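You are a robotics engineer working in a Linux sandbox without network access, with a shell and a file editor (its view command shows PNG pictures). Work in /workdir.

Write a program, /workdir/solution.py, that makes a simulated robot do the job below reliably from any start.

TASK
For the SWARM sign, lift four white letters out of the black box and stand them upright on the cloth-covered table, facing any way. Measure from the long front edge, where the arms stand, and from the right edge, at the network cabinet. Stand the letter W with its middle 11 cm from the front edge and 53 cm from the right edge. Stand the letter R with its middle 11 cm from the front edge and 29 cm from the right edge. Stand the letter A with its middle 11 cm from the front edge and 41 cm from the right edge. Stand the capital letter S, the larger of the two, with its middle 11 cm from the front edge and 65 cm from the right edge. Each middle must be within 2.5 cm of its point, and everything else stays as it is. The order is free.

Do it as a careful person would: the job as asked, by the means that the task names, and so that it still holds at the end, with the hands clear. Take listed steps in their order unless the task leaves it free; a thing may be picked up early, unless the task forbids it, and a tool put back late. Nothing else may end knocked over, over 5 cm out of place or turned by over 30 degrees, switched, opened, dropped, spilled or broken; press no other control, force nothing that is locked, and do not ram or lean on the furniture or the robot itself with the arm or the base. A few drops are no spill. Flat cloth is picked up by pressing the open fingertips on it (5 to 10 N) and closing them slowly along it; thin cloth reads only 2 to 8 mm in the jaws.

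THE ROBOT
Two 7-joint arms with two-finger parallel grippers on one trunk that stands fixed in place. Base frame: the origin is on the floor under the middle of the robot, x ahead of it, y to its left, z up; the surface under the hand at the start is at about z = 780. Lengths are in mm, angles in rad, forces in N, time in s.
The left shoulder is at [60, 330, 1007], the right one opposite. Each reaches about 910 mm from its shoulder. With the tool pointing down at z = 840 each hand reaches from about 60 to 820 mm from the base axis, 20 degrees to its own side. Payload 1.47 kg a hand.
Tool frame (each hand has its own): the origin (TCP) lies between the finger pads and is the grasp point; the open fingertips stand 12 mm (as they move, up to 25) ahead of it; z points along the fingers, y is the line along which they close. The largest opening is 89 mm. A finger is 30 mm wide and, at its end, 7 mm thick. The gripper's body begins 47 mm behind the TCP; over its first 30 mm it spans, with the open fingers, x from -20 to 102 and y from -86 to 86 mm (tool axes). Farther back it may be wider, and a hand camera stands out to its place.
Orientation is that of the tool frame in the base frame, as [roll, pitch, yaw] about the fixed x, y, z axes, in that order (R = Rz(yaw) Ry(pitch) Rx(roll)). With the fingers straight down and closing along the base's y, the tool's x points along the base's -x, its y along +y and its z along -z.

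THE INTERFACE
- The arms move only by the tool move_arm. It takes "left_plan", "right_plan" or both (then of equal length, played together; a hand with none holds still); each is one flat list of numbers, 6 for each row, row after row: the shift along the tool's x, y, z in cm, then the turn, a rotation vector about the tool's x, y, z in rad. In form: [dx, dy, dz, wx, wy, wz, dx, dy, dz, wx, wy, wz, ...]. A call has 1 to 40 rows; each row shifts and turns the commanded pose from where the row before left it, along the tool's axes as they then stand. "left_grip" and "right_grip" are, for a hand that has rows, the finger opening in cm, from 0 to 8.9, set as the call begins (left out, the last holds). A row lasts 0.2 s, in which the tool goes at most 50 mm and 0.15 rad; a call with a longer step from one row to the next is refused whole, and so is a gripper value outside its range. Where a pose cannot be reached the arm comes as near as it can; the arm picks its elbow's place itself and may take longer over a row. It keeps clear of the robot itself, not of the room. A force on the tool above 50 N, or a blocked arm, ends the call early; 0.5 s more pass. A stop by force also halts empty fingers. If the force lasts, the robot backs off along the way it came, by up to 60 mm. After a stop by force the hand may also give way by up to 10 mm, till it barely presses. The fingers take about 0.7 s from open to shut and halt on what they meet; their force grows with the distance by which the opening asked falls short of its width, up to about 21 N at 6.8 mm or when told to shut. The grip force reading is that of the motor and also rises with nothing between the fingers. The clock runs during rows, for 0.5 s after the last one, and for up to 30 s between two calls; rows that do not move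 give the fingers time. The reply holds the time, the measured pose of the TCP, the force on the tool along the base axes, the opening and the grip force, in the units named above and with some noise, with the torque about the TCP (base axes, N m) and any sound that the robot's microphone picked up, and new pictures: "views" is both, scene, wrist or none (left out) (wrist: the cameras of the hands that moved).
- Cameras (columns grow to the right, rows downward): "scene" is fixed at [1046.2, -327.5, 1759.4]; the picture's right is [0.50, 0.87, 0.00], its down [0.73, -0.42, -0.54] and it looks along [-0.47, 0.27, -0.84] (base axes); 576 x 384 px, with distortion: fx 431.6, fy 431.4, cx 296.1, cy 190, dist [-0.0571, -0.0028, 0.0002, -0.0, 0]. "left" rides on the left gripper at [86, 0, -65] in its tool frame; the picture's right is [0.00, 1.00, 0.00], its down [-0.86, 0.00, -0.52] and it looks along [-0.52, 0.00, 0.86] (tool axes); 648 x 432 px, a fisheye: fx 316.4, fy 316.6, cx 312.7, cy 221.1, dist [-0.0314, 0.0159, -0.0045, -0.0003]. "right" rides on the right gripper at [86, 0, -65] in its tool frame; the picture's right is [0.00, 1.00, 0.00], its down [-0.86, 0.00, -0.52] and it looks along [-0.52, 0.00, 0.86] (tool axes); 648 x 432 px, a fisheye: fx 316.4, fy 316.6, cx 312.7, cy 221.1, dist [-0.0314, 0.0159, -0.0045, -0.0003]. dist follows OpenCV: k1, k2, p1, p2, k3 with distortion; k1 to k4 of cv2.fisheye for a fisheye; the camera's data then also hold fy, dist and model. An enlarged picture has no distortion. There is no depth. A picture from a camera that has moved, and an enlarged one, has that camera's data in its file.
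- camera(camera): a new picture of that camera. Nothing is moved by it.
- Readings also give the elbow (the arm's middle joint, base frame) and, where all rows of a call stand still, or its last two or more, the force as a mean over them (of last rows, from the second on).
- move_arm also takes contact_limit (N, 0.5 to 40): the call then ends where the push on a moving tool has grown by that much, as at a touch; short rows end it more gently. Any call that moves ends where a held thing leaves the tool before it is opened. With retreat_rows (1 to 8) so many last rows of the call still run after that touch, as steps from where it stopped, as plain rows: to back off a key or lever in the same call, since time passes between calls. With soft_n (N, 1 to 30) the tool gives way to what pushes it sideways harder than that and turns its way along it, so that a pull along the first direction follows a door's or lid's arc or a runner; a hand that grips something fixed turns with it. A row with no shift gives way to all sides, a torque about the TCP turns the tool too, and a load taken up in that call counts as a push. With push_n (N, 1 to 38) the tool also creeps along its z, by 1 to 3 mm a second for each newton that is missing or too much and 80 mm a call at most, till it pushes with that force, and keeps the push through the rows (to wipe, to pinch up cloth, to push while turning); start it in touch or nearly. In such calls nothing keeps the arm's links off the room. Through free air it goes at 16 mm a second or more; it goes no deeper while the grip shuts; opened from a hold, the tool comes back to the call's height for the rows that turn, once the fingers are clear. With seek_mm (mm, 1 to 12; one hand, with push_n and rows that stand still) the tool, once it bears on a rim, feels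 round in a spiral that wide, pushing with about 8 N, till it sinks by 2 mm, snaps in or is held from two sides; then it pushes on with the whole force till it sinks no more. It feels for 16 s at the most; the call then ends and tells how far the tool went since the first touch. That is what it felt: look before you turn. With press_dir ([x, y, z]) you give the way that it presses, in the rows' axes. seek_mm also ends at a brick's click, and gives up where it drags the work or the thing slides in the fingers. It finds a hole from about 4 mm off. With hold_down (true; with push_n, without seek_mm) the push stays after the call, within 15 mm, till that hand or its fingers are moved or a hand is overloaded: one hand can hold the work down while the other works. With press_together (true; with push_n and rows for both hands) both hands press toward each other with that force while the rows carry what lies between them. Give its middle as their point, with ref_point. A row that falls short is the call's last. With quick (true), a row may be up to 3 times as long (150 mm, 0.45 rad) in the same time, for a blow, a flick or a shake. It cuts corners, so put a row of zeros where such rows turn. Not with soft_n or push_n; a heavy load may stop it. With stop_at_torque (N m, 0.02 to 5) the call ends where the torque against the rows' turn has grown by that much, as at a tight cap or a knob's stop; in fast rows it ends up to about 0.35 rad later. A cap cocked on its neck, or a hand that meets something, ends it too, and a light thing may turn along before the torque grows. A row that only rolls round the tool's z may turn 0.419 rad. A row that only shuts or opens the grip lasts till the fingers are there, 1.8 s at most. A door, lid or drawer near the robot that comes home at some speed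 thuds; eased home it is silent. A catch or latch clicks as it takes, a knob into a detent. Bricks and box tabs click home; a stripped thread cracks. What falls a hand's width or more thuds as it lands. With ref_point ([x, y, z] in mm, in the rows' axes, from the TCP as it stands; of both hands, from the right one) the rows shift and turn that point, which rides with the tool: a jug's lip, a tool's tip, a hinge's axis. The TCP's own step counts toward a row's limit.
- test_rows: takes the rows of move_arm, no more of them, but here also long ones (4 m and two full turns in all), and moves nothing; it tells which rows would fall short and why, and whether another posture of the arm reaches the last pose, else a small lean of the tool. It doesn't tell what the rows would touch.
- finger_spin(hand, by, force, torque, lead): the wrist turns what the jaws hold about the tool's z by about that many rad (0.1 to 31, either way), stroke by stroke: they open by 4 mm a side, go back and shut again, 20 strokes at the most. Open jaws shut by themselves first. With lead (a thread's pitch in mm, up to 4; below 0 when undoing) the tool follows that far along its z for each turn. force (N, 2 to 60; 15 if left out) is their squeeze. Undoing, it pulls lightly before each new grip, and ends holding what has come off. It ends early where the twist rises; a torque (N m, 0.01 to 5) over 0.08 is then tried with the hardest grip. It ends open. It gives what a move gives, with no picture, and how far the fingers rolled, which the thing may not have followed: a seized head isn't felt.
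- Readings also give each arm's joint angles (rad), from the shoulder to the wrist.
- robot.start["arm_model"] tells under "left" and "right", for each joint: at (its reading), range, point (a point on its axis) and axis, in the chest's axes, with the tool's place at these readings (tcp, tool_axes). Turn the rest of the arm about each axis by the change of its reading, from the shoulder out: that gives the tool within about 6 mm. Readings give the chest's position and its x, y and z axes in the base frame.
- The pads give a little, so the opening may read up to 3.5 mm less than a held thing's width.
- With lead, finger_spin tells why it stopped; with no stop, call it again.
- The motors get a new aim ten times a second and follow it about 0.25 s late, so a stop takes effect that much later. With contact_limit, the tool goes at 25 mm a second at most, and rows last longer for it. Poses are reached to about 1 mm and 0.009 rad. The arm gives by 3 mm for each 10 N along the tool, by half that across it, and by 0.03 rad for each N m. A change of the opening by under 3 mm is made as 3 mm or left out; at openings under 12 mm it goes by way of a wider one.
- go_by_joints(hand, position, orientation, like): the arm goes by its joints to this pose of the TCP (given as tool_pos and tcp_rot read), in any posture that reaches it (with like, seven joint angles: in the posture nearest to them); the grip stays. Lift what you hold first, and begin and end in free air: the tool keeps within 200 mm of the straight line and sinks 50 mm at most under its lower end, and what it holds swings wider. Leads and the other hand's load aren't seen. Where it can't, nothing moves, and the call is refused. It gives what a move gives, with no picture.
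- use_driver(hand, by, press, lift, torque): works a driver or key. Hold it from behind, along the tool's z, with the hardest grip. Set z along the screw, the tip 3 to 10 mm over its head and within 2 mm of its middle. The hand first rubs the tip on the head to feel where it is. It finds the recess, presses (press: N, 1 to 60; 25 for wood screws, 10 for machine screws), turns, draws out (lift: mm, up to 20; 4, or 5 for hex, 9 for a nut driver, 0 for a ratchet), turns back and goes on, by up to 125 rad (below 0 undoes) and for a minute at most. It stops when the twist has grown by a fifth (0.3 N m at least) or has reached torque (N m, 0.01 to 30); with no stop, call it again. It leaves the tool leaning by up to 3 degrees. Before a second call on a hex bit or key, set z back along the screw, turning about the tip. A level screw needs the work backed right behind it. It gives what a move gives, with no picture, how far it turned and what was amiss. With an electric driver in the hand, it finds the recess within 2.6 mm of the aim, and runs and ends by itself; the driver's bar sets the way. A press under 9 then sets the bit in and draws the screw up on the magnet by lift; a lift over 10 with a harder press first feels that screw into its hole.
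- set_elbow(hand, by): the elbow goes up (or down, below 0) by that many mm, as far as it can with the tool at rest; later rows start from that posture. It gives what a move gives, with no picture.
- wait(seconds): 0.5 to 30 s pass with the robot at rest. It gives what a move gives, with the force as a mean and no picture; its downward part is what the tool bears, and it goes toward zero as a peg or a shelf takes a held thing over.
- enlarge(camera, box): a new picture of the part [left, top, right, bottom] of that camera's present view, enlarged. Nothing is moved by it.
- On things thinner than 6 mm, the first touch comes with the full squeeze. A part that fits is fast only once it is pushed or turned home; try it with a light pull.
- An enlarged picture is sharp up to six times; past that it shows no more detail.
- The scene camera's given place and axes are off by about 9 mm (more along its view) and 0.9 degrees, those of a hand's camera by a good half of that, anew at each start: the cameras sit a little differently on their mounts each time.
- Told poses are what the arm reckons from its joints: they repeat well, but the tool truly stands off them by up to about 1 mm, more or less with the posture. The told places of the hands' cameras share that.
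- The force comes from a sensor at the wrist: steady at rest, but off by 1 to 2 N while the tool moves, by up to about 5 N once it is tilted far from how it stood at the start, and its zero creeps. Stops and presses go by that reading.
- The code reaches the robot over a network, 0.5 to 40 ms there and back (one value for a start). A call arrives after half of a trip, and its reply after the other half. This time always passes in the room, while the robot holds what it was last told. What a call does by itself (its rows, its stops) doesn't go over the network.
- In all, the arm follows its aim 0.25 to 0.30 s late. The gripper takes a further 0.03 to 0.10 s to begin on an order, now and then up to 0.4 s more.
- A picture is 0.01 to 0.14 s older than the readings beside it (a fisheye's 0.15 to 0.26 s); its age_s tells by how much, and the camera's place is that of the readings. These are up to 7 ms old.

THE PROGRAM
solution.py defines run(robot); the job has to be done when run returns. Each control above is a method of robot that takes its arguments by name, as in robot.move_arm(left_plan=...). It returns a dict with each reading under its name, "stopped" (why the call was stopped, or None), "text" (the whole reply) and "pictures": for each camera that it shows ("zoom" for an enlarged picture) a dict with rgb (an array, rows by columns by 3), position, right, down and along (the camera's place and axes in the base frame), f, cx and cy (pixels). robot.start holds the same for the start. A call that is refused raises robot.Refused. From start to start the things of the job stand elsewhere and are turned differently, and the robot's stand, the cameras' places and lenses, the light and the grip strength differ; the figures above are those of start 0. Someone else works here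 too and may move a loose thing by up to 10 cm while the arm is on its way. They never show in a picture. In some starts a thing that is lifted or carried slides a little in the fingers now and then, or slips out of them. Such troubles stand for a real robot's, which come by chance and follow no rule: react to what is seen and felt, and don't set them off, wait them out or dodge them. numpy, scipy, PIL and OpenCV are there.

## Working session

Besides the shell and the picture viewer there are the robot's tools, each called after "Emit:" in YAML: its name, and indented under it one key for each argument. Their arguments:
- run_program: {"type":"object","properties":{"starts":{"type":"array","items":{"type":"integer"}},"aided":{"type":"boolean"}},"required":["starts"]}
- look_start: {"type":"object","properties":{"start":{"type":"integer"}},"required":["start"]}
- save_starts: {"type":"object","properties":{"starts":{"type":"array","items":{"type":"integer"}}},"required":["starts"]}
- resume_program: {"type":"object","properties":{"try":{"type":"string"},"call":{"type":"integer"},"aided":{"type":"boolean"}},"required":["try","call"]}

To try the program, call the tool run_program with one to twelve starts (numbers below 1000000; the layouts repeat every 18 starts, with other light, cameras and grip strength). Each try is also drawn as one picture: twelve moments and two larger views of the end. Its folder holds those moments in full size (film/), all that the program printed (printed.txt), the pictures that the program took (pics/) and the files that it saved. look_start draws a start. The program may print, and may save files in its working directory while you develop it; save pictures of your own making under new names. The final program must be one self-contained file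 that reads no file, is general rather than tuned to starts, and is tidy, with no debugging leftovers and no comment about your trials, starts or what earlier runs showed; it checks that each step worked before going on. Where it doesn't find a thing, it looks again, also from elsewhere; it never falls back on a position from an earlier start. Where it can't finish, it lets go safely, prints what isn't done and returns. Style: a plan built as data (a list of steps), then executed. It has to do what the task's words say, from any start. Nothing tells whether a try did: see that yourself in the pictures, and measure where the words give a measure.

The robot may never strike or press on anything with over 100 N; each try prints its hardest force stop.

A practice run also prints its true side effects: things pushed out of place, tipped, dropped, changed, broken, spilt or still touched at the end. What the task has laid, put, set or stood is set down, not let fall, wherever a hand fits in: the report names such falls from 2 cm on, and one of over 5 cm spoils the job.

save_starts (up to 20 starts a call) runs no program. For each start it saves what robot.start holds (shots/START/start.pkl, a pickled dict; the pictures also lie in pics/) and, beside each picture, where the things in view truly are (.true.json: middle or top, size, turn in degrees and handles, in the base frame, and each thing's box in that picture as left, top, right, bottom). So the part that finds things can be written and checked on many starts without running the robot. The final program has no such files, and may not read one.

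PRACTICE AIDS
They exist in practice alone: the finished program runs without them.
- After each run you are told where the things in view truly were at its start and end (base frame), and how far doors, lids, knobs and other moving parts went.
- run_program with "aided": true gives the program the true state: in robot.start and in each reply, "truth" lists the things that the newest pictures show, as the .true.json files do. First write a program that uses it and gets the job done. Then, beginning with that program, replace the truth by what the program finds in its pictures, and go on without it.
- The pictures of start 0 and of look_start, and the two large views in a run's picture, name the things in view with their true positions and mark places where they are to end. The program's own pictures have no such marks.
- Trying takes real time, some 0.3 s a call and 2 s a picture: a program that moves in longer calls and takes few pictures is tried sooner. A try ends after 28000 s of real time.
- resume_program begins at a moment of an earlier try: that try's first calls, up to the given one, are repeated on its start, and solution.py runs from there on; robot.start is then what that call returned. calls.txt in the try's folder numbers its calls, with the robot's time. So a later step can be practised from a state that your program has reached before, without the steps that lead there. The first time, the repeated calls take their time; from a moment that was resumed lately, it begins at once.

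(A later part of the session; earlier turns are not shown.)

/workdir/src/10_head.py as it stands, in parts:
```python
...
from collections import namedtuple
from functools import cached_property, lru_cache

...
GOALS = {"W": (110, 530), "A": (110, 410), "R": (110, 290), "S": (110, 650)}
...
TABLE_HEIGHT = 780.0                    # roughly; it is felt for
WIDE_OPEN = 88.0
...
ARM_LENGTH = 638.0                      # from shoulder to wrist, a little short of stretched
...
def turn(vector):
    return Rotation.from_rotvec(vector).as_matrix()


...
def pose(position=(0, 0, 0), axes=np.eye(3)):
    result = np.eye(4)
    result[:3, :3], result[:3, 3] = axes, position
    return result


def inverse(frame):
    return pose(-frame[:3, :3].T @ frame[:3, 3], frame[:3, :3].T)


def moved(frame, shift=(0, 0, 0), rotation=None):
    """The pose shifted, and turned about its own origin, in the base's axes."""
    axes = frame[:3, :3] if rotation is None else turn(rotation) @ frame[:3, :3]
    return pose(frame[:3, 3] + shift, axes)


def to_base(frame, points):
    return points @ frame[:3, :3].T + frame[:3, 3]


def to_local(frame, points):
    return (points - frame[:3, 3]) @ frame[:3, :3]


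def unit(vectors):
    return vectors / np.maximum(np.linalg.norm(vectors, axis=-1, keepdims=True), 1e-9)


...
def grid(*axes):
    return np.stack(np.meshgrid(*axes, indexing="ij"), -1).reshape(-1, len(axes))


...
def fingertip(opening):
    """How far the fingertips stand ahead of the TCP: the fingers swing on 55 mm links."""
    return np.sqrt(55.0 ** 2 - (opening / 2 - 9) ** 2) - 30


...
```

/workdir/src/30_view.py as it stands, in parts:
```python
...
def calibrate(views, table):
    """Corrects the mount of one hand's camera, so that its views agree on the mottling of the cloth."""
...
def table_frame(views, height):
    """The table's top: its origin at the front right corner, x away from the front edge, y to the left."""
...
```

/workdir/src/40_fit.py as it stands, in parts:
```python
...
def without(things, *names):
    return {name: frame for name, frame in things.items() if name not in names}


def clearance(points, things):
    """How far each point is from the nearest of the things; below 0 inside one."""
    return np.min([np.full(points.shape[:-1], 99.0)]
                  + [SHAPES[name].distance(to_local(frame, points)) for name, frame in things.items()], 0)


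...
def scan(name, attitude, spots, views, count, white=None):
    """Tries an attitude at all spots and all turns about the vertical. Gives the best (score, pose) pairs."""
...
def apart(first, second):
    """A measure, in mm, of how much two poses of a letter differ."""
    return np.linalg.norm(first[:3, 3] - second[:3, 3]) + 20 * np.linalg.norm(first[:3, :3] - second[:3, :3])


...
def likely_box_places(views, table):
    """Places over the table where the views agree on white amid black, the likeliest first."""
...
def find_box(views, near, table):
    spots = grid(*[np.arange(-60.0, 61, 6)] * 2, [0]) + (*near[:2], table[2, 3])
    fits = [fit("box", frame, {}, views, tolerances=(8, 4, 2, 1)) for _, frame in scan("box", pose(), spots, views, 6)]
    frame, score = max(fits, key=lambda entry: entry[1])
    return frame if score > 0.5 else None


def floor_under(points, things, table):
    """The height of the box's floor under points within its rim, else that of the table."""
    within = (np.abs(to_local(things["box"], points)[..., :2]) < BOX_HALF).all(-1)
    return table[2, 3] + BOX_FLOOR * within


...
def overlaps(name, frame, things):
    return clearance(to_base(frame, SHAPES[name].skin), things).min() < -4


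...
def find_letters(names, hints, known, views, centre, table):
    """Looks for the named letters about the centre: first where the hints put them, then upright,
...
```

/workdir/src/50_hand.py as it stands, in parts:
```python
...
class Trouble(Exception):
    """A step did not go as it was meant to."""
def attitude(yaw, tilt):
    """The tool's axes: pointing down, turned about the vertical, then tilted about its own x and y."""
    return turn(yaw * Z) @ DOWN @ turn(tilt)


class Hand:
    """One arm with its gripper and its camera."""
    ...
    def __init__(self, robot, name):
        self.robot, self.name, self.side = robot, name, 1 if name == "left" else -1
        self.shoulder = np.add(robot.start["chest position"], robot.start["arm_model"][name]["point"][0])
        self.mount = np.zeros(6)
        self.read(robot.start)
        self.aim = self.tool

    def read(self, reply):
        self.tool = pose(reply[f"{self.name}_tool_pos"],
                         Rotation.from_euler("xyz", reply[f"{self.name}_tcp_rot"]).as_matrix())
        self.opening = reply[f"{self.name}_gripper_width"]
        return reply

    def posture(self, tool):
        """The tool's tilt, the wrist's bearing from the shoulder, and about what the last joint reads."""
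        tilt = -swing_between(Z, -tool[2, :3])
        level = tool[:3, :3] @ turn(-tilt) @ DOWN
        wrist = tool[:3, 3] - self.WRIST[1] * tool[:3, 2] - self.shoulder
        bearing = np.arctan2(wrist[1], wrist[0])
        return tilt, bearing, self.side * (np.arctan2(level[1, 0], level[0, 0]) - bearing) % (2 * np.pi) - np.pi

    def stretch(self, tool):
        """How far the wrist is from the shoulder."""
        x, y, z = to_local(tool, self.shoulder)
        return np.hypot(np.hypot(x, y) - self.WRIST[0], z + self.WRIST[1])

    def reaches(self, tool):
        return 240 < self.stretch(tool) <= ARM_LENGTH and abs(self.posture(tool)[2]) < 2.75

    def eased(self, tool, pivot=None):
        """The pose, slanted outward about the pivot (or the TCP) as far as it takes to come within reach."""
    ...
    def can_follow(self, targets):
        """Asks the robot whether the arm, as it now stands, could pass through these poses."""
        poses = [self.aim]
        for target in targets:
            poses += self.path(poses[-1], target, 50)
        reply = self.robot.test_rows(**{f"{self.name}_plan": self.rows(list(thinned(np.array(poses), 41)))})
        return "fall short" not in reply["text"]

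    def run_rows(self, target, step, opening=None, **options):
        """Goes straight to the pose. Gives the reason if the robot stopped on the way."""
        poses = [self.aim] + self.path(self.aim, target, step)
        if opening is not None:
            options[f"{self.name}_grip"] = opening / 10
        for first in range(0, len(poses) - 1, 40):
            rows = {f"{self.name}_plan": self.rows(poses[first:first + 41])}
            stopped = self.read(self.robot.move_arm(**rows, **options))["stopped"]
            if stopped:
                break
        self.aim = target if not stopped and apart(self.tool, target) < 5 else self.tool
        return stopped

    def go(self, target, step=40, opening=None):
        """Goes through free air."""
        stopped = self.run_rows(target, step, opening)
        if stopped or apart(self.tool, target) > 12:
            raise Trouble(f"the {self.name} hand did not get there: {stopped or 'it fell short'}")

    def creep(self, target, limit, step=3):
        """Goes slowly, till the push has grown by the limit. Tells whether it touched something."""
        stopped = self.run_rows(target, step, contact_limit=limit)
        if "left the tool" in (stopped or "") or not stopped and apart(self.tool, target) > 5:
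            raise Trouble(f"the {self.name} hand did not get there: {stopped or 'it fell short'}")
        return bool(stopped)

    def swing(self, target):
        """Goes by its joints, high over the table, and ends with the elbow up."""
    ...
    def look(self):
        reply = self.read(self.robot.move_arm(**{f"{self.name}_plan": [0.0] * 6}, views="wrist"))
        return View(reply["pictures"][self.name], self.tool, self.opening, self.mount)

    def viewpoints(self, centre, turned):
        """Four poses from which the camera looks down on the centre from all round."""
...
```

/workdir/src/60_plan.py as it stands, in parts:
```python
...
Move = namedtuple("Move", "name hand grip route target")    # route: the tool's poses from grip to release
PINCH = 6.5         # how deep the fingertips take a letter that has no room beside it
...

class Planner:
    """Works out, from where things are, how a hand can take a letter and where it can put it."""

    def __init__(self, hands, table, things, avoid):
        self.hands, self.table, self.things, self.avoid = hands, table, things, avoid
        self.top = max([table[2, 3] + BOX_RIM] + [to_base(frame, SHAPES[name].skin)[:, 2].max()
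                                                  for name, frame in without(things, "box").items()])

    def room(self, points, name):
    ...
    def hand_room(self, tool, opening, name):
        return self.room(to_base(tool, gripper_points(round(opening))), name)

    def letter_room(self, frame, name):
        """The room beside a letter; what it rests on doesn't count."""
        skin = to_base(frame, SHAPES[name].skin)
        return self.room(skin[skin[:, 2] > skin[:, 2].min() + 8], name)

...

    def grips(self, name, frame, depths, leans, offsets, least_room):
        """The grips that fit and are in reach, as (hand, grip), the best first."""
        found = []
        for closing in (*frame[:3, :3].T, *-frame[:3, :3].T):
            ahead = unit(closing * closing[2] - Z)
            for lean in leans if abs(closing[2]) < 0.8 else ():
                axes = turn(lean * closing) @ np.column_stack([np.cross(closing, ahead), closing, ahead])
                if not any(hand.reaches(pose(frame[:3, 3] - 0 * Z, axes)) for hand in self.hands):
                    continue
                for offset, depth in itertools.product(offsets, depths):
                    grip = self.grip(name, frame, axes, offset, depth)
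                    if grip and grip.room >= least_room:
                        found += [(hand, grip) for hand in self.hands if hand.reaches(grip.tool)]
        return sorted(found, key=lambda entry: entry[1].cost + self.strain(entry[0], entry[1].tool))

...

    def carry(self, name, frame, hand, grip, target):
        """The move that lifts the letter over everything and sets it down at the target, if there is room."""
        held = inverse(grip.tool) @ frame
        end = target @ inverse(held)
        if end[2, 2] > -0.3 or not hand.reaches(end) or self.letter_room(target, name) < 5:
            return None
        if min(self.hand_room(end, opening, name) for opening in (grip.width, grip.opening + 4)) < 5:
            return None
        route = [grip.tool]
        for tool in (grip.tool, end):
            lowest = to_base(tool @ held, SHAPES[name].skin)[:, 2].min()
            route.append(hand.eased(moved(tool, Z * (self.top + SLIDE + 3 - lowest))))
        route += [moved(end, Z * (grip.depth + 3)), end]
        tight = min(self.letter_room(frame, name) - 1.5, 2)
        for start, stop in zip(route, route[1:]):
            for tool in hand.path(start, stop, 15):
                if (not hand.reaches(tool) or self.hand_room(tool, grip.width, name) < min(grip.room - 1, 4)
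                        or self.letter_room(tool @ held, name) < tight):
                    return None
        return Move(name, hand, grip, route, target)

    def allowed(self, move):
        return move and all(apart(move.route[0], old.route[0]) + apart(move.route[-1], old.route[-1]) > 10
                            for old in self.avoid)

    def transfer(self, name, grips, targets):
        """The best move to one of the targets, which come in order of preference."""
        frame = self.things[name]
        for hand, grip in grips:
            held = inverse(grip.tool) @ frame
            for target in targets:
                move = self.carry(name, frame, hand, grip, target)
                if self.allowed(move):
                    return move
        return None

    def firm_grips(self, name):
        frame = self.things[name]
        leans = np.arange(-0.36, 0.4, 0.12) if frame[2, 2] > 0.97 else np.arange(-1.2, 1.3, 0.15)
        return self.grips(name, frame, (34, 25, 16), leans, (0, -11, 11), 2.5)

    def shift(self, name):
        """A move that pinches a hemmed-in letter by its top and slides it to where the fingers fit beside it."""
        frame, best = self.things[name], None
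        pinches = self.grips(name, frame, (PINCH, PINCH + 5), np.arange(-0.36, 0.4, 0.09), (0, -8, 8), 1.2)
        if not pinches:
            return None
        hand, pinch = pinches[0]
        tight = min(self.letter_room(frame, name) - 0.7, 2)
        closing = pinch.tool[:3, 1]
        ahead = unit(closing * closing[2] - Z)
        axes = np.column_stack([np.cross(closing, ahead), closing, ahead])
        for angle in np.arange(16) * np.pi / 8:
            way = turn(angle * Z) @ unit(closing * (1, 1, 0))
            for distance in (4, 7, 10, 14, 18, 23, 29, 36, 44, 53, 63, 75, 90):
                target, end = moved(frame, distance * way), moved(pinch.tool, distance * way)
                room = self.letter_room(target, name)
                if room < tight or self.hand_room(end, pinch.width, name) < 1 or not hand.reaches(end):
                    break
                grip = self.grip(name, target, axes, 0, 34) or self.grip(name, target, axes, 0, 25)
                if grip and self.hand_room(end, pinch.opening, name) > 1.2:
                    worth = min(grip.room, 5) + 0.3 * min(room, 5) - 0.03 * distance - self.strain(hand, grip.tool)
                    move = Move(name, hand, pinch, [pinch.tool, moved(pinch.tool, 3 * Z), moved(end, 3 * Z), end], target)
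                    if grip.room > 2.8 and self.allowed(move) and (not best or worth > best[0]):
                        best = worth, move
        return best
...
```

```bash
cd /workdir; python - <<'E'
s=open('src/60_plan.py').read()
a=s.index('    def grips(self'); b=s.index('    def carry(')
s=s[:a]+'''    def grips(self, name, closings, leans, depths, least_room):
        """The grips that close along one of these axes of the letter and fit, as (hand, grip), the best first."""
        frame, found = self.things[name], []
        for axis, sign, lean in itertools.product(closings, (1, -1), leans):
            closing = sign * frame[:3, :3] @ axis
            axes = turn(lean * closing) @ downward(closing)
            if abs(closing[2]) < 0.8 and any(hand.stretch(pose(frame[:3, 3], axes)) < ARM_LENGTH + 20 for hand in self.hands):
                for offset, depth in itertools.product((0, -10, 10), depths):
                    grip = self.grip(name, frame, axes, offset, depth)
                    if grip and grip.room >= least_room:
                        found += [(hand, grip) for hand in self.hands if hand.reaches(grip.tool)]
        return sorted(found, key=lambda entry: entry[1].cost + self.strain(entry[0], entry[1].tool))

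    def strain(self, hand, tool):
        """What speaks against a pose: a stretched arm, a wound-up wrist, and having failed there before."""
        failures = sum(apart(tool, move.route[0]) < 25 for move in self.failed)
        return max(0, hand.stretch(tool) - 560) / 50 + max(0, abs(hand.posture(tool)[2]) - 2.2) + 2 * failures

'''+s[b:]
a=s.index('    def allowed(self')
s=s[:a]+'''    def transfer(self, name, grips, targets):
        """The first move that works with one of the grips and one of the targets."""
        targets = targets[len(self.failed) // 3 % len(targets):] + targets
        moves = (self.carry(name, hand, grip, target) for hand, grip in grips for target in targets)
        return next((move for move in moves if move), None)

    def shift(self, name):
        """A move that pinches a hemmed-in letter by its top and slides it to where the fingers fit beside it.

        Gives its worth as well."""
        frame = self.things[name]
        tight = min(self.letter_room(frame, name) - 0.7, 2)

        def slides(start, ways):
            for way in ways:
                for distance in (4, 7, 10, 14, 18, 23, 29, 36, 44, 53, 63, 75, 90):
                    shift = start + distance * way
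                    tool = moved(pinch.tool, shift)
                    if (self.letter_room(moved(frame, shift), name) < tight or not hand.reaches(tool)
                            or self.hand_room(tool, pinch.width, name) < 1):
                        break
                    yield shift

        options = []
        for axis in (Y, X, Z):
            for hand, pinch in self.grips(name, [axis], np.arange(-0.36, 0.4, 0.09), (PINCH, PINCH + 5), 1.2)[:1]:
                ways = [turn(k * np.pi / 8 * Z) @ unit(pinch.tool[:3, 1] * (1, 1, 0)) for k in range(16)]
                courses = [[end] for end in slides(0, ways)]
                courses += [[bend, end] for bend in slides(0, ways[4::8]) for end in slides(bend, ways[::8])]
                for course in courses:
                    target, end = moved(frame, course[-1]), moved(pinch.tool, course[-1])
                    grip = self.grip(name, target, downward(frame[:3, 1] if abs(frame[2, 1]) < 0.8 else pinch.tool[:3, 1]), 0, 30)
                    if grip and grip.room > 3 and self.hand_room(end, pinch.opening, name) > 1.2:
                        route = [pinch.tool] + [moved(pinch.tool, shift + 3 * Z) for shift in [0, *course]] + [end]
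                        worth = (min(grip.room, 5) + 0.3 * min(self.letter_room(target, name), 5) - pinch.cost
                                 - 0.02 * np.linalg.norm(course[-1]) - 0.5 * len(course) - self.strain(hand, grip.tool))
                        options.append((worth, Move(name, hand, pinch, route, target)))
            if options:
                break
        return max(options, key=lambda option: option[0], default=None)

    def free_spots(self, name, goals):
        """Places on the table with room all round and in easy reach, the best first."""
        spots = to_base(self.table, grid(np.arange(90.0, 420, 40), np.arange(130.0, 1000, 40), [30]))
        room = clearance(spots, {**without(self.things, name), **without(goals, name)})
        reach = np.min([np.abs(np.linalg.norm(spots - hand.shoulder, axis=1) - 480) for hand in self.hands], 0)
        cost = reach - 4 * room + 0.3 * np.linalg.norm(spots - self.things[name][:3, 3], axis=1)
        return spots[np.argsort(cost)[:12:4]] - 30 * Z

    def straight_to_goal(self, grips, goals):
        for name in sorted(filter(grips.get, grips), key=lambda name: grips[name][0][1].cost):
            turns = (0, 4, 2, 6, 1, 3, 5, 7) if name in GOALS else (0,)
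            move = self.transfer(name, grips[name], [moved(goals[name], 0, k * np.pi / 4 * Z) for k in turns])
            if move:
                return move
        return None

    def by_way_of_table(self, grips, goals):
        """A move that lays a tumbled letter on free cloth, as near to upright as can be."""
        for name in grips:
            spots = self.free_spots(name, goals)
            for rest in SHAPES[name].rests:
                targets = [pose(spot, turn(k * np.pi / 4 * Z)) @ rest for spot in spots for k in range(8)]
                move = self.transfer(name, grips[name], targets)
                if move:
                    return move
        return None

    def next_move(self, names, goals):
        """The surest move toward standing one of the letters on its goal."""
        upright = [name for name in names if self.things[name][2, 2] > 0.95]
        firm = {name: self.grips(name, [Y], np.arange(-0.48, 0.5, 0.12), (34, 26), 2.8) for name in upright}
        move = self.straight_to_goal(firm, goals)
        if move:
            return move
        shifts = list(filter(None, map(self.shift, upright)))
        if shifts:
            return max(shifts, key=lambda shift: shift[0])[1]
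        grips = {name: self.grips(name, [X, Y, Z], np.arange(-1.2, 1.3, 0.15), (34, 25, 16), 2.5) for name in names}
        move = self.straight_to_goal(grips, goals) or self.by_way_of_table(grips, goals)
        if move:
            return move
        shifts = list(filter(None, map(self.shift, set(names) - set(upright))))
        return max(shifts, key=lambda shift: shift[0])[1] if shifts else None


'''
s=s.replace('''    def carry(self, name, frame, hand, grip, target):
        """The move that lifts the letter over everything and sets it down at the target, if there is room."""
        held = inverse(grip.tool) @ frame
''','''    def carry(self, name, hand, grip, target):
        """The move that lifts the letter over everything and sets it down at the target, if there is room."""
        frame = self.things[name]
        held = inverse(grip.tool) @ frame
''')
s=s.replace("things, avoid):\n        self.hands, self.table, self.things, self.avoid = hands, table, things, avoid","things, failed):\n        self.hands, self.table, self.things, self.failed = hands, table, things, failed")
s=s.replace('''class Planner:''','''def downward(closing):
    """The tool's axes when it closes along that line and points as nearly down as it can."""
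    ahead = unit(closing * closing[2] - Z)
    return np.column_stack([np.cross(closing, ahead), closing, ahead])


class Planner:''')
open('src/60_plan.py','w').write(s)
E
cat > src/70_job.py <<'E'
# ----------------------------------------------------------------------------------- the job

# Where the left hand looks from, the right one mirroring it: x, y, height over the table, yaw, lean.
LOOKOUTS = [[(430, 250, 320, 0.3, 0), (500, 180, 280, 1.6, 0), (640, 250, 260, 3.1, 0.35), (520, 330, 300, 4.6, 0)],
            [(380, 340, 280, 0.9, 0), (560, 120, 300, 2.3, 0.1), (560, 330, 260, 3.8, 0.2), (450, 200, 340, 4.4, 0)]]
PARKED = (330, 400, 320, 0.9, 0)
TRAVEL_HEIGHT = 225.0       # over the table; from there on an empty hand may swing
MOST_MOVES = 30


class Job:
    """What is known of the scene, and the steps that make up the job."""

    def __init__(self, robot):
        self.hands = [Hand(robot, "left"), Hand(robot, "right")]
        self.parked, self.failed = set(), []
        self.height, self.table = TABLE_HEIGHT, None
        self.views, self.things, self.goals = {hand: [] for hand in self.hands}, {}, {}

    # ---- getting about

    def lookout(self, hand, x, y, height, yaw, lean):
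        return pose((x, hand.side * y, self.height + height), attitude(hand.side * yaw, lean * Y))

    def raised(self, hand, tool):
        return hand.eased(moved(tool, Z * max(0, self.height + TRAVEL_HEIGHT - tool[2, 3])))

    def rise(self, hand):
        if hand.tool[2, 3] < self.height + TRAVEL_HEIGHT - 30:
            hand.go(self.raised(hand, hand.aim))

    def park(self, hand):
        if hand not in self.parked:
            self.rise(hand)
            hand.swing(self.lookout(hand, *PARKED))
            self.parked.add(hand)

    def travel(self, hand, target):
        """Swings a hand to a pose high over the table, once the other one is out of its way."""
        self.park(self.hands[hand is self.hands[0]])
        self.parked.discard(hand)
        self.rise(hand)
        hand.swing(target)

    def look_from(self, hand, poses):
        """Pictures from those of the poses that the hand can get to."""
        views = []
        for target in poses:
            with suppress(Trouble):
                self.travel(hand, target)
                if hand.opening < WIDE_OPEN - 5:
                    hand.grip(WIDE_OPEN)
                views.append(hand.look())
        return views

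    # ---- finding out where things are

    def measure_table(self):
        """Trues both hands' cameras and finds the table's front and right edges."""
        for lookouts in [[]] + LOOKOUTS:
            for hand in self.hands:
                self.views[hand] += self.look_from(hand, [self.lookout(hand, *entry) for entry in lookouts])
            if all(views and calibrate(views, self.height) for views in self.views.values()):
                self.table = table_frame(sum(self.views.values(), []), self.height)
                if self.table is not None:
                    self.goals = {name: self.table @ pose((*place, SHAPES[name].half_size[2]), turn(-Z * np.pi / 2))
                                  for name, place in GOALS.items()}
                    return
        raise Trouble("the table's edges were not found")

    def feel_table(self):
        """Touches the cloth near the front edge, and measures anew if it isn't at the height assumed."""
        hand, gap = self.hands[0], 40
        tool = pose(to_base(self.table, np.array([45, 700, fingertip(gap)])), attitude(0.5, 0 * Y))
        self.travel(hand, self.raised(hand, tool))
        hand.go(moved(tool, 45 * Z), opening=gap)
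        touched = self.press_down(hand, moved(tool, -45 * Z))
        error = hand.tool[2, 3] - tool[2, 3]
        LOG('feel', error)
        self.rise(hand)
        if not touched:
            raise Trouble("the table's top was not felt")
        if abs(error) > 2.5:
            self.height += error
            self.measure_table()

    def views_about(self, centre, turned=0.0):
        hand = min(self.hands, key=lambda hand: np.linalg.norm(centre - hand.shoulder))
        views = self.look_from(hand, hand.viewpoints(centre, turned))
        if len(views) < 3:
            raise Trouble("a place could not be seen from enough sides")
        return views

    def find_box_and_letters(self):
        places = likely_box_places(sum(self.views.values(), []), self.table)
        for turned, place in itertools.product((0, 0.3), places[:3]):
            with suppress(Trouble):
                views = self.views_about(place, turned)
                box = find_box(views, place, self.table)
                if box is not None:
                    self.things["box"] = box
                    self.take_stock(place, views)
                    self.goals.update({name: self.things[name] for name in self.things if name in set(LETTERS) - set(GOALS)})
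                    return
        raise Trouble("the box was not found")

    def take_stock(self, centre, views):
        """Finds anew what is near the centre, and whatever letter is missing."""
        near = {name: frame for name, frame in self.things.items() if np.abs(frame[:2, 3] - centre[:2]).max() < 120}
        if near.pop("box", None) is not None:
            box, score = fit("box", self.things["box"], near, views)
            box = box if score > SURE else find_box(views, box[:3, 3], self.table)
            self.things["box"] = self.things["box"] if box is None else box
        known = without(self.things, *near)
        names = [name for name in LETTERS if name not in known]
        self.things = {**known, **find_letters(names, near, known, views, centre, self.table)}

    def survey(self, place, turned=0.0):
        centre = np.array([*place[:2], floor_under(place, self.things, self.table) + 40])
        self.take_stock(centre, self.views_about(centre, turned))

    def search(self, place):
        """Looks for missing letters: in the box, from other sides, and then all round the place."""
        box = self.things["box"][:3, 3]
        around = to_local(self.table, place) + grid((0, -170, 170), (0, -200, 200), [0])
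        around = to_base(self.table, np.unique(np.clip(around, (100, 150, 0), (380, 1050, 0)), axis=0))
        for spot in [box, *sorted(around, key=lambda spot: np.linalg.norm(spot - place))]:
            if all(name in self.things for name in self.goals):
                return
            with suppress(Trouble):
                self.survey(spot, 0.25)

    def confirm(self, hand, name, expected, leeway):
        """Looks at a letter from close by. Gives its pose if it is about where it is expected."""
        views, others = [hand.look()], without(self.things, name)
        frame, score = fit(name, expected, others, views, tolerances=(8, 4, 2, 1.5))
        spots = grid(*[np.arange(-42.0, 43, 3)] * 2, [0]) + expected[:3, 3]
        rivals = [fit(name, rival, others, views, tolerances=(4, 2))
                  for _, rival in scan(name, pose(axes=expected[:3, :3]), spots, views, 3)]
        outdone = any(rival_score > score + 0.03 and np.linalg.norm(rival[:3, 3] - frame[:3, 3]) > 6
                      and not overlaps(name, rival, others) for rival, rival_score in rivals)
        LOG('confirm', name, (frame - expected)[:2, 3], round(apart(frame, expected), 1), round(score, 2), [round(s, 2) for r, s in rivals if np.linalg.norm(r[:3, 3] - frame[:3, 3]) > 6], outdone)
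        if score < 0.5 or outdone or apart(frame, expected) > leeway:
            raise Trouble(f"{name} is not where it was expected")
        return frame

    # ---- the steps of one move

    @staticmethod
    def press_down(hand, lowest):
        """Lowers the hand till it bears on something, as a second push has to bear out."""
        for attempt in range(8):
            before = hand.tool[2, 3]
            if not hand.creep(lowest, 2.5, step=2.5):
                return False
            if attempt and before - hand.tool[2, 3] < 2:
                return True
        return False

    @staticmethod
    def backed(tool, distance):
        return tool @ pose(-distance * Z)

    def approach(self, move):
        """Brings the open fingers to just short of the letter, and trues the route by what the camera shows."""
        hand, grip = move.hand, move.grip
        hover = self.backed(grip.tool, grip.depth + 8)
        self.travel(hand, self.raised(hand, self.backed(hover, 25)))
        hand.go(self.backed(hover, 25), opening=grip.opening)
        if hand.creep(hover, 4, step=5):
            raise Trouble(f"something is in the way above {move.name}")
        seen = self.confirm(hand, move.name, self.things[move.name], 7)
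        correction = seen @ inverse(self.things[move.name])
        move.route[:2] = [correction @ tool for tool in move.route[:2]]
        self.things[move.name] = seen
        if not hand.can_follow(move.route):
            raise Trouble(f"the arm can't carry {move.name} that way")

    def enclose(self, move):
        """Lowers the fingers to both sides of the letter, and sees that it is still between them."""
        hand, tool = move.hand, move.route[0]
        hand.go(self.backed(tool, move.grip.depth + 8), step=5)
        if hand.creep(tool, 3):
            if np.linalg.norm(hand.tool[:3, 3] - tool[:3, 3]) > 0.3 * move.grip.depth:
                raise Trouble(f"a finger met something beside {move.name}")
            hand.go(self.backed(hand.aim, 1))
        self.confirm(hand, move.name, self.things[move.name], 5)

    @staticmethod
    def holds(move):
        return abs(move.hand.opening - move.grip.width) < 6

    def close(self, move):
        move.hand.grip(0)
        if not self.holds(move):
            raise Trouble(f"the fingers did not close on {move.name}")

    def carry(self, move):
        hand, route = move.hand, move.route
        if hand.creep(moved(hand.aim, 3 * Z), 10):
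            raise Trouble(f"{move.name} is stuck")
        for tool in route[1:-1]:
            if tool[2, 3] > route[0][2, 3] + 10 or move.grip.depth > 2 * PINCH:
                hand.go(tool, step=25)
            elif hand.creep(tool, 5, step=5):
                raise Trouble(f"{move.name} met something")
            if not self.holds(move):
                raise Trouble(f"{move.name} slipped out")

    def set_down(self, move):
        if not self.press_down(move.hand, moved(move.route[-1], -10 * Z)):
            raise Trouble(f"{move.name} did not come to rest")

    def let_go(self, move):
        move.hand.grip(move.grip.opening)
        move.hand.go(self.backed(move.hand.aim, move.grip.depth + 20), step=12)

    def check_placed(self, move):
        self.things[move.name] = move.target
        self.things[move.name] = self.confirm(move.hand, move.name, move.target, 12)

    def recover(self, move):
        """Puts down what the hand still holds, gets clear, and looks where things now are."""
        hand, places = move.hand, [move.hand.tool[:3, 3], move.grip.tool[:3, 3]]
        if hand.gripping and self.holds(move):
            with suppress(Trouble):
                if apart(hand.tool, move.route[0]) > 15:
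                    hand.go(moved(hand.aim, Z * max(0, move.route[1][2, 3] - hand.aim[2, 3])), step=15)
                    hand.go(move.route[1], step=15)
                    hand.creep(moved(move.route[0], Z * min(move.grip.depth, move.route[1][2, 3] - move.route[0][2, 3])), 3, step=5)
            with suppress(Trouble):
                self.press_down(hand, moved(hand.aim, Z * (self.height + 20 - hand.aim[2, 3])))
            hand.grip(move.grip.opening)
        with suppress(Trouble):
            if hand.tool[2, 3] < self.height + 170:
                hand.go(self.backed(hand.aim, move.grip.depth + 10), step=12)
        self.things.pop(move.name, None)
        box = self.things["box"][:3, 3]
        places = [box if floor_under(place, self.things, self.table) > self.height + 1 else place for place in places]
        self.survey(places[0])
        if np.linalg.norm(places[0] - places[1]) > 60 and (move.name not in self.things or hand.dropped):
            self.survey(places[1])
        self.search(places[0])

    # ---- the letters

    def unfinished(self, leeway=14):
        """The letters that are not standing on their goals. One that is to stay put has more leeway."""
        return [name for name, goal in self.goals.items()
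                if name not in self.things or self.things[name][2, 2] < 0.98
                or (np.linalg.norm((self.things[name] - goal)[:3, 3]) > leeway if name in GOALS
                    else apart(self.things[name], goal) > 45 or self.things[name][:3, 1] @ goal[:3, 1] < 0.9)]

    def stand_letters(self):
        steps = [self.approach, self.enclose, self.close, self.carry, self.set_down, self.let_go, self.check_placed]
        looked_again = False
        for _ in range(MOST_MOVES):
            names = self.unfinished()
            if not names:
                return
            planner = Planner(self.hands, self.table, self.things, self.failed)
            move = planner.next_move([name for name in names if name in self.things], self.goals)
            if not move and looked_again:
                raise Trouble("no way was found to take " + ", ".join(names))
            looked_again = not move
            if not move:
                for name in filter(self.things.__contains__, names):
                    self.survey(self.things[name][:3, 3], 0.25)
                self.search(self.things["box"][:3, 3])
                continue
            LOG('move', move)
            try:
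                for step in steps:
                    step(move)
            except Trouble as trouble:
                print(f"Looking again: {trouble}.")
                self.failed.append(move)
                self.recover(move)

    def inspect(self):
        """Looks over the row and into the box once more."""
        row = sorted((self.goals[name][:3, 3] for name in GOALS), key=lambda place: place[1])
        for place in ((row[0] + row[1]) / 2, (row[2] + row[3]) / 2, self.things["box"][:3, 3]):
            self.survey(place)

    def clear_away(self):
        for hand in self.hands:
            self.park(hand)


def run(robot):
    job = Job(robot)
    plan = [("measure the table", job.measure_table),
            ("feel its height", job.feel_table),
            ("find the box and the letters", job.find_box_and_letters),
            ("stand the letters on their places", job.stand_letters),
            ("inspect the row", job.inspect),
            ("put right what is amiss", job.stand_letters)]
    try:
        for title, step in plan:
            step()
    except (Trouble, robot.Refused) as trouble:
        print(f"Could not {title}: {trouble}.")
    with suppress(Trouble, robot.Refused):
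        job.clear_away()
    left = job.unfinished(leeway=22) if job.goals else list(GOALS)
    print("Not in place: " + ", ".join(left) + "." if left else "All four letters stand on their places.")
E
python - <<'E'
s=open('/workdir/src/10_head.py').read()
s=s.replace("from functools","from contextlib import suppress\nfrom functools")
open('/workdir/src/10_head.py','w').write(s)
s=open('/workdir/src/50_hand.py').read()
s=s.replace("        self.mount = np.zeros(6)\n","        self.mount, self.gripping, self.dropped = np.zeros(6), False, True\n")
s=s.replace('''            options[f"{self.name}_grip"] = opening / 10
''','''            options[f"{self.name}_grip"], self.gripping = float(opening / 10), opening == 0
''')
open('/workdir/src/50_hand.py','w').write(s)
E
cat > dev/hooks.py <<'E'


# ======== development hooks
import pickle as _pickle, time as _time, traceback as _tb
np.set_printoptions(precision=1, suppress=True, linewidth=200)
_L = []; _SHOTS = []; _STATE = {'t': 0, 'n': 0, 'truth': {}}; _T0 = _time.time()
_NAMES = {'letter w': 'W', 'letter a': 'A', 'letter r': 'R', 'capital letter s': 'S', 'small letter s': 's', 'letter box': 'box'}
def LOG(*a):
    if a[0] == 'move':
        m = a[1]; g = m.grip
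        a = ('MOVE', m.name, m.hand.name, f"d{g.depth} w{g.width:.0f} o{g.opening:.0f} r{g.room:.1f} lean{np.degrees(np.arccos(min(1,-g.tool[2,2]))):.0f}->{np.degrees(np.arccos(min(1,-m.route[-1][2,2]))):.0f} st{m.hand.stretch(g.tool):.0f}", g.tool[:3, 3], '->', m.target[:3, 3], 'up', m.target[2, :3])
        _STATE['move'] = m
    _L.append(f"{_STATE['n']} {_STATE['t']:.0f} [{_time.time()-_T0:.0f}] " + ' '.join(str(x) for x in a))
class _Rec:
    def __init__(s, r): s.r = r; s.start = r.start; s.Refused = r.Refused
    def __getattr__(s, k):
        def f(**kw):
            if HOOK: HOOK(s, k, kw)
            try: rep = getattr(s.r, k)(**kw)
            except s.Refused as e: LOG(' refused', k, str(e)[:200]); raise
            _STATE['n'] += 1; _STATE['t'] = rep.get('time_s', _STATE['t'])
            for t in rep.get('truth') or []:
                if t['name'] in _NAMES: _STATE['truth'][_NAMES[t['name']]] = t
            if k == 'test_rows':
                if 'short' in rep['text']: LOG(' test', rep['text'][:300])
                return rep
            h = kw.get('hand') or ('left' if 'left_plan' in kw else 'right')
            LOG('  .', k[:2], h[0], np.array(rep[h + '_tool_pos']), 'o', rep[h + '_gripper_width'], 'F', rep[h + '_wrist_force'], 'j', np.array(rep[h + '_joint angles']), 'lim' if 'contact_limit' in kw else '', (rep['stopped'] or '')[:90])
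            return rep
        return f
_look = Hand.look
def _look2(s):
    v = _look(s); _SHOTS.append(dict(n=_STATE['n'], hand=s.name, tool=s.tool, opening=s.opening, pic=v.picture, mount=s.mount, truth=dict(_STATE['truth']), things=dict(_STATE['job'].things), table=_STATE['job'].table)); return v
Hand.look = _look2
_stock = Job.take_stock
def _stock2(s, c, views):
    rec = dict(n=_STATE['n'], stock=len(views), centre=c, before=dict(s.things), table=s.table); _SHOTS.append(rec)
    DBG.clear(); _stock(s, c, views); rec['after'] = dict(s.things); LOG('stock', c, DBG)
    T = _STATE['truth']
    LOG('   at', ' '.join(f"{n}{f[:3,3]-(T[n]['centre'] if n in T and n!='box' else 0)}" + (f"up{f[2,:3]}" if f[2, 2] < .99 else '') for n, f in s.things.items()))
Job.take_stock = _stock2
_init = Job.__init__
def _init2(s, r): _init(s, r); _STATE['job'] = s
Job.__init__ = _init2
_run = run; _print = print
def print(*a): LOG('PRINT', *a); _print(*a)
HOOK = None
def run(robot):
    try: _run(_Rec(robot))
    except Exception: _print(_tb.format_exc()[-900:]); LOG(_tb.format_exc())
    finally:
        j = _STATE['job']; LOG('table', None if j.table is None else j.table[:3, 3], [h.mount * (1, 1, 1, 57, 57, 57) for h in j.hands])
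        open('log.txt', 'w').write('\n'.join(_L) + '\n'); _pickle.dump(_SHOTS, open('shots.pkl', 'wb'))
E
cat > dev/build.sh <<'E'
#!/bin/bash
cd /workdir; cat src/*.py dev/hooks.py $@ > solution.py; python -c "import ast;ast.parse(open('solution.py').read())"
E
chmod +x dev/build.sh; dev/build.sh; cd dev; timeout 560 python t8.py 16 0 7 4
```

```text
16 [688. -50.] Wr d34 o54 r7.0 l0 st605 y0 5s | Ar d11.5 o46 r2.0 l0 st604 [  0. -14.] 8s | Ar d34 o54 r5.6 l7 st563 y0 4s | STUCK ['R', 'S']
0 [690.  71.] Wl d34 o54 r7.0 l7 st627 y0 5s | Al d11.5 o46 r2.0 l0 st591 [  0. -14.] 8s | Al d34 o54 r5.6 l7 st562 y0 3s | Sl d6.5 o44 r2.0 l0 st611 [10. -1.] 6s | Sl d34 o49 r3.9 l0 st615 y0 3s | Rl d6.5 o54 r3.0 l0 st560 [ 27. -11.] 4s | Rl d34 o54 r7.0 l0 st582 y0 1s
7 [589.   0.] Wr d34 o54 r7.0 l0 st535 y90 6s | Al d11.5 o46 r2.0 l0 st536 [  0. -14.] 9s | Al d34 o54 r5.6 l0 st538 y-90 3s | Sl d6.5 o44 r2.0 l0 st545 [10. -1.] 5s | Sl d34 o49 r3.9 l0 st548 y0 2s | Rl d6.5 o54 r3.0 l0 st497 [ 27. -11.] 4s | Rl d34 o54 r7.0 l0 st518 y0 1s
4 [ 690. -175.] Wr d34 o54 r7.0 l0 st576 y0 4s | Ar d11.5 o46 r2.0 l0 st563 [  0. -14.] 9s | Ar d34 o54 r5.6 l0 st555 y0 4s | Sr d6.5 o44 r2.0 l0 st618 [10. -1.] 7s | Sr d34 o49 r3.9 l0 st621 y0 3s | Rr d6.5 o54 r3.0 l0 st571 [ 27. -11.] 5s | Rr d34 o54 r7.0 l0 st587 y0 1s
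```

```bash
cd /workdir; sed -i 's/53, 63, 75, 90)/53, 63, 75, 88, 100, 112, 125)/' src/60_plan.py; dev/build.sh; cd dev; (timeout 560 python t8.py 16 1 2 3 5 6 8 9 > /tmp/o1 & timeout 560 python t8.py 10 11 12 13 14 15 17 > /tmp/o2; wait; cat /tmp/o1 /tmp/o2 | sed 's/ [0-9]*s |/ |/g')
```

```text
16 [688. -50.] Wr d34 o54 r7.0 l0 st605 y0 | Ar d11.5 o46 r2.0 l0 st604 [  0. -14.] | Ar d34 o54 r5.6 l7 st563 y0 | STUCK ['R', 'S']
1 [690. -85.] Wr d34 o54 r7.0 l0 st596 y0 | Ar d11.5 o46 r2.0 l0 st592 [  0. -14.] | Ar d34 o54 r5.6 l7 st551 y0 | Rr d6.5 o44 r2.0 l0 st608 [  25. -112.] | Rr d34 o54 r7.0 l0 st582 y0 | Sr d34 o54 r7.0 l7 st630 y0 1s
2 [ 640. -120.] Wr d34 o54 r7.0 l0 st540 y0 | Ar d11.5 o46 r2.0 l0 st534 [  0. -14.] | Ar d34 o54 r5.6 l0 st524 y0 | Sr d6.5 o44 r2.0 l0 st593 [10. -1.] | Sr d34 o49 r3.9 l0 st596 y0 | Rr d6.5 o54 r3.0 l0 st549 [ 27. -11.] | Rr d34 o54 r7.0 l0 st562 y0 1s
3 [690. 144.] Wl d34 o54 r7.0 l0 st613 y0 | Al d11.5 o46 r2.0 l0 st567 [  0. -14.] | Al d34 o54 r5.6 l0 st566 y0 | Sl d6.5 o44 r2.0 l0 st594 [10. -1.] | Sl d34 o49 r3.9 l0 st598 y0 | Rl d6.5 o54 r3.0 l0 st543 [ 27. -11.] | Rl d34 o54 r7.0 l0 st564 y0 1s
5 [640. 122.] Wl d34 o54 r7.0 l0 st576 y0 | Al d11.5 o46 r2.0 l0 st528 [  0. -14.] | Al d34 o54 r5.6 l0 st527 y0 | Sl d6.5 o44 r2.0 l0 st551 [10. -1.] | Sl d34 o49 r3.9 l0 st555 y0 | Rl d6.5 o54 r3.0 l0 st500 [ 27. -11.] | Rl d34 o54 r7.0 l0 st521 y0 1s
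6 [690. 129.] Wl d34 o54 r7.0 l0 st619 y0 | Al d11.5 o46 r2.0 l0 st571 [  0. -14.] | Al d34 o54 r5.6 l0 st571 y0 | Sl d6.5 o44 r2.0 l0 st597 [10. -1.] | Sl d34 o49 r3.9 l0 st601 y0 | Rl d6.5 o54 r3.0 l0 st546 [ 27. -11.] | Rl d34 o54 r7.0 l0 st567 y0 1s
8 [ 690. -123.] Wr d34 o54 r7.0 l0 st586 y0 | Ar d11.5 o46 r2.0 l0 st578 [  0. -14.] | Ar d34 o54 r5.6 l0 st569 y0 | Rr d6.5 o44 r2.0 l0 st591 [  25. -112.] | Rr d34 o54 r7.0 l0 st571 y0 | Sr d34 o54 r7.0 l0 st630 y0 1s
9 [ 690. -193.] Wr d34 o54 r7.0 l0 st574 y0 | Ar d11.5 o46 r2.0 l0 st559 [  0. -14.] | Ar d34 o54 r5.6 l0 st551 y0 | Sr d6.5 o44 r2.0 l0 st613 [10. -1.] | Sr d34 o49 r3.9 l0 st616 y0 | Rr d6.5 o54 r3.0 l0 st566 [ 27. -11.] | Rr d34 o54 r7.0 l0 st581 y0 1s
10 [640. 232.] Wl d34 o54 r7.0 l0 st540 y0 | Al d11.5 o46 r2.0 l0 st501 [  0. -14.] | Al d34 o54 r5.6 l0 st498 y0 | Sl d6.5 o44 r2.0 l0 st536 [10. -1.] | Sl d34 o49 r3.9 l0 st539 y0 | Rl d6.5 o54 r3.0 l0 st484 [ 27. -11.] | Rl d34 o54 r7.0 l0 st504 y0 1s
11 [690. 193.] Wl d34 o54 r7.0 l0 st598 y0 | Al d11.5 o46 r2.0 l0 st555 [  0. -14.] | Al d34 o54 r5.6 l0 st554 y0 | Sl d6.5 o44 r2.0 l0 st587 [10. -1.] | Sl d34 o49 r3.9 l0 st591 y0 | Rl d6.5 o54 r3.0 l0 st535 [ 27. -11.] | Rl d34 o54 r7.0 l0 st556 y0 1s
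12 [640.  57.] Wl d34 o54 r7.0 l0 st605 y0 | Al d11.5 o46 r2.0 l0 st552 [  0. -14.] | Al d34 o54 r5.6 l0 st553 y0 | Sl d6.5 o44 r2.0 l0 st569 [10. -1.] | Sl d34 o49 r3.9 l0 st573 y0 | Rl d6.5 o54 r3.0 l0 st519 [ 27. -11.] | Rl d34 o54 r7.0 l0 st541 y0 1s
13 [ 690. -163.] Wr d34 o54 r7.0 l0 st578 y0 | Ar d11.5 o46 r2.0 l0 st566 [  0. -14.] | Ar d34 o54 r5.6 l0 st558 y0 | Sr d6.5 o44 r2.0 l0 st622 [10. -1.] | Sr d34 o49 r3.9 l0 st625 y0 | Rr d6.5 o54 r3.0 l0 st576 [ 27. -11.] | Rr d34 o54 r7.0 l0 st591 y0 1s
14 [690. -95.] Wr d34 o54 r7.0 l0 st593 y0 | Ar d11.5 o46 r2.0 l0 st588 [  0. -14.] | Ar d34 o54 r5.6 l7 st547 y0 | Rr d6.5 o44 r2.0 l0 st603 [  25. -112.] | Rr d34 o54 r7.0 l0 st578 y0 | Sr d34 o54 r7.0 l7 st627 y0 1s
15 [690. 166.] Wl d34 o54 r7.0 l0 st606 y0 | Al d11.5 o46 r2.0 l0 st561 [  0. -14.] | Al d34 o54 r5.6 l0 st560 y0 | Sl d6.5 o44 r2.0 l0 st591 [10. -1.] | Sl d34 o49 r3.9 l0 st594 y0 | Rl d6.5 o54 r3.0 l0 st539 [ 27. -11.] | Rl d34 o54 r7.0 l0 st560 y0 1s
17 [671.  50.] Wr d34 o54 r7.0 l0 st629 y0 | Al d11.5 o46 r2.0 l0 st582 [  0. -14.] | Al d34 o54 r5.6 l7 st554 y0 | Sl d6.5 o44 r2.0 l0 st600 [10. -1.] | Sl d34 o49 r3.9 l0 st604 y0 | Rl d6.5 o54 r3.0 l0 st550 [ 27. -11.] | Rl d34 o54 r7.0 l0 st572 y0 1s
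```

```bash
cd /workdir; python - <<'E'
s=open('src/60_plan.py').read()
s=s.replace('''            for hand, pinch in self.grips(name, [axis], np.arange(-0.36, 0.4, 0.09), (PINCH, PINCH + 5), 1.2)[:1]:
''','''            pinches = self.grips(name, [axis], np.arange(-0.36, 0.4, 0.09), (PINCH, PINCH + 5), 1.2)
            for hand, pinch in dict(reversed(pinches)).items():
''')
open('src/60_plan.py','w').write(s)
E
dev/build.sh; cd dev; timeout 560 python t8.py 16
```

```text
16 [688. -50.] Wr d34 o54 r7.0 l0 st605 y0 4s | Ar d11.5 o46 r2.0 l0 st604 [  0. -14.] 8s | Ar d34 o54 r5.6 l7 st563 y0 3s | Rr d6.5 o44 r2.0 l0 st623 [  25. -112.] 6s | Rr d34 o54 r7.0 l0 st591 y0 2s | Sl d34 o54 r7.0 l7 st635 y0 1s
```

Emit:
run_program:
  starts: [3,16]
  aided: true

```text
start 3: the program ran to its end; ended at 469 s after 229 calls; force stops 0; side effects: none; picture: runs/009_start3/film.png
truly, at the start (base frame, mm): letter w middle [694.0, 87.0, 852.0], turned -89.0 degrees; table's front strip top [509.0, 82.0, 780.0], turned -90.0 degrees; letter r middle [649.0, 210.0, 852.0], turned -89.0 degrees; letter a middle [661.0, 152.0, 852.0], turned 1.0 degrees; capital letter s middle [702.0, 207.0, 852.0], turned -93.0 degrees; letter box middle [690.0, 138.0, 827.0], turned -90.0 degrees; small letter s middle [726.0, 149.0, 844.0], turned -2.0 degrees
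truly, at the end (base frame, mm): letter w middle [472.0, 12.0, 810.0], turned 90.0 degrees; table's front strip top [509.0, 82.0, 780.0], turned -90.0 degrees; letter r middle [472.0, -231.0, 810.0], turned -90.0 degrees; letter a middle [472.0, -109.0, 810.0], turned 90.0 degrees; capital letter s middle [472.0, 130.0, 810.0], turned -90.0 degrees
Looking again: S is not where it was expected.
Looking again: R is not where it was expected.
All four letters stand on their places.

start 16: the program ran to its end; ended at 409 s after 207 calls; force stops 0; side effects: none; picture: runs/009_start16/film.png
truly, at the start (base frame, mm): letter w middle [692.0, -107.0, 852.0], turned -89.0 degrees; table's front strip top [459.0, 82.0, 780.0], turned -90.0 degrees; letter r middle [647.0, 16.0, 852.0], turned -89.0 degrees; letter a middle [659.0, -42.0, 852.0], turned 1.0 degrees; capital letter s middle [700.0, 13.0, 852.0], turned -93.0 degrees; letter box middle [688.0, -56.0, 827.0], turned -90.0 degrees; small letter s middle [724.0, -45.0, 844.0], turned -2.0 degrees
truly, at the end (base frame, mm): letter w middle [422.0, 12.0, 810.0], turned -90.0 degrees; table's front strip top [459.0, 82.0, 780.0], turned -90.0 degrees; letter r middle [422.0, -230.0, 810.0], turned -90.0 degrees; letter a middle [422.0, -106.0, 810.0], turned 90.0 degrees; capital letter s middle [422.0, 136.0, 810.0], turned -90.0 degrees
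Looking again: the right hand did not get there: stopped in row 11 (right hand): the held thing left the tool; the commanded pose is now the measured one.
All four letters stand on their places.
```

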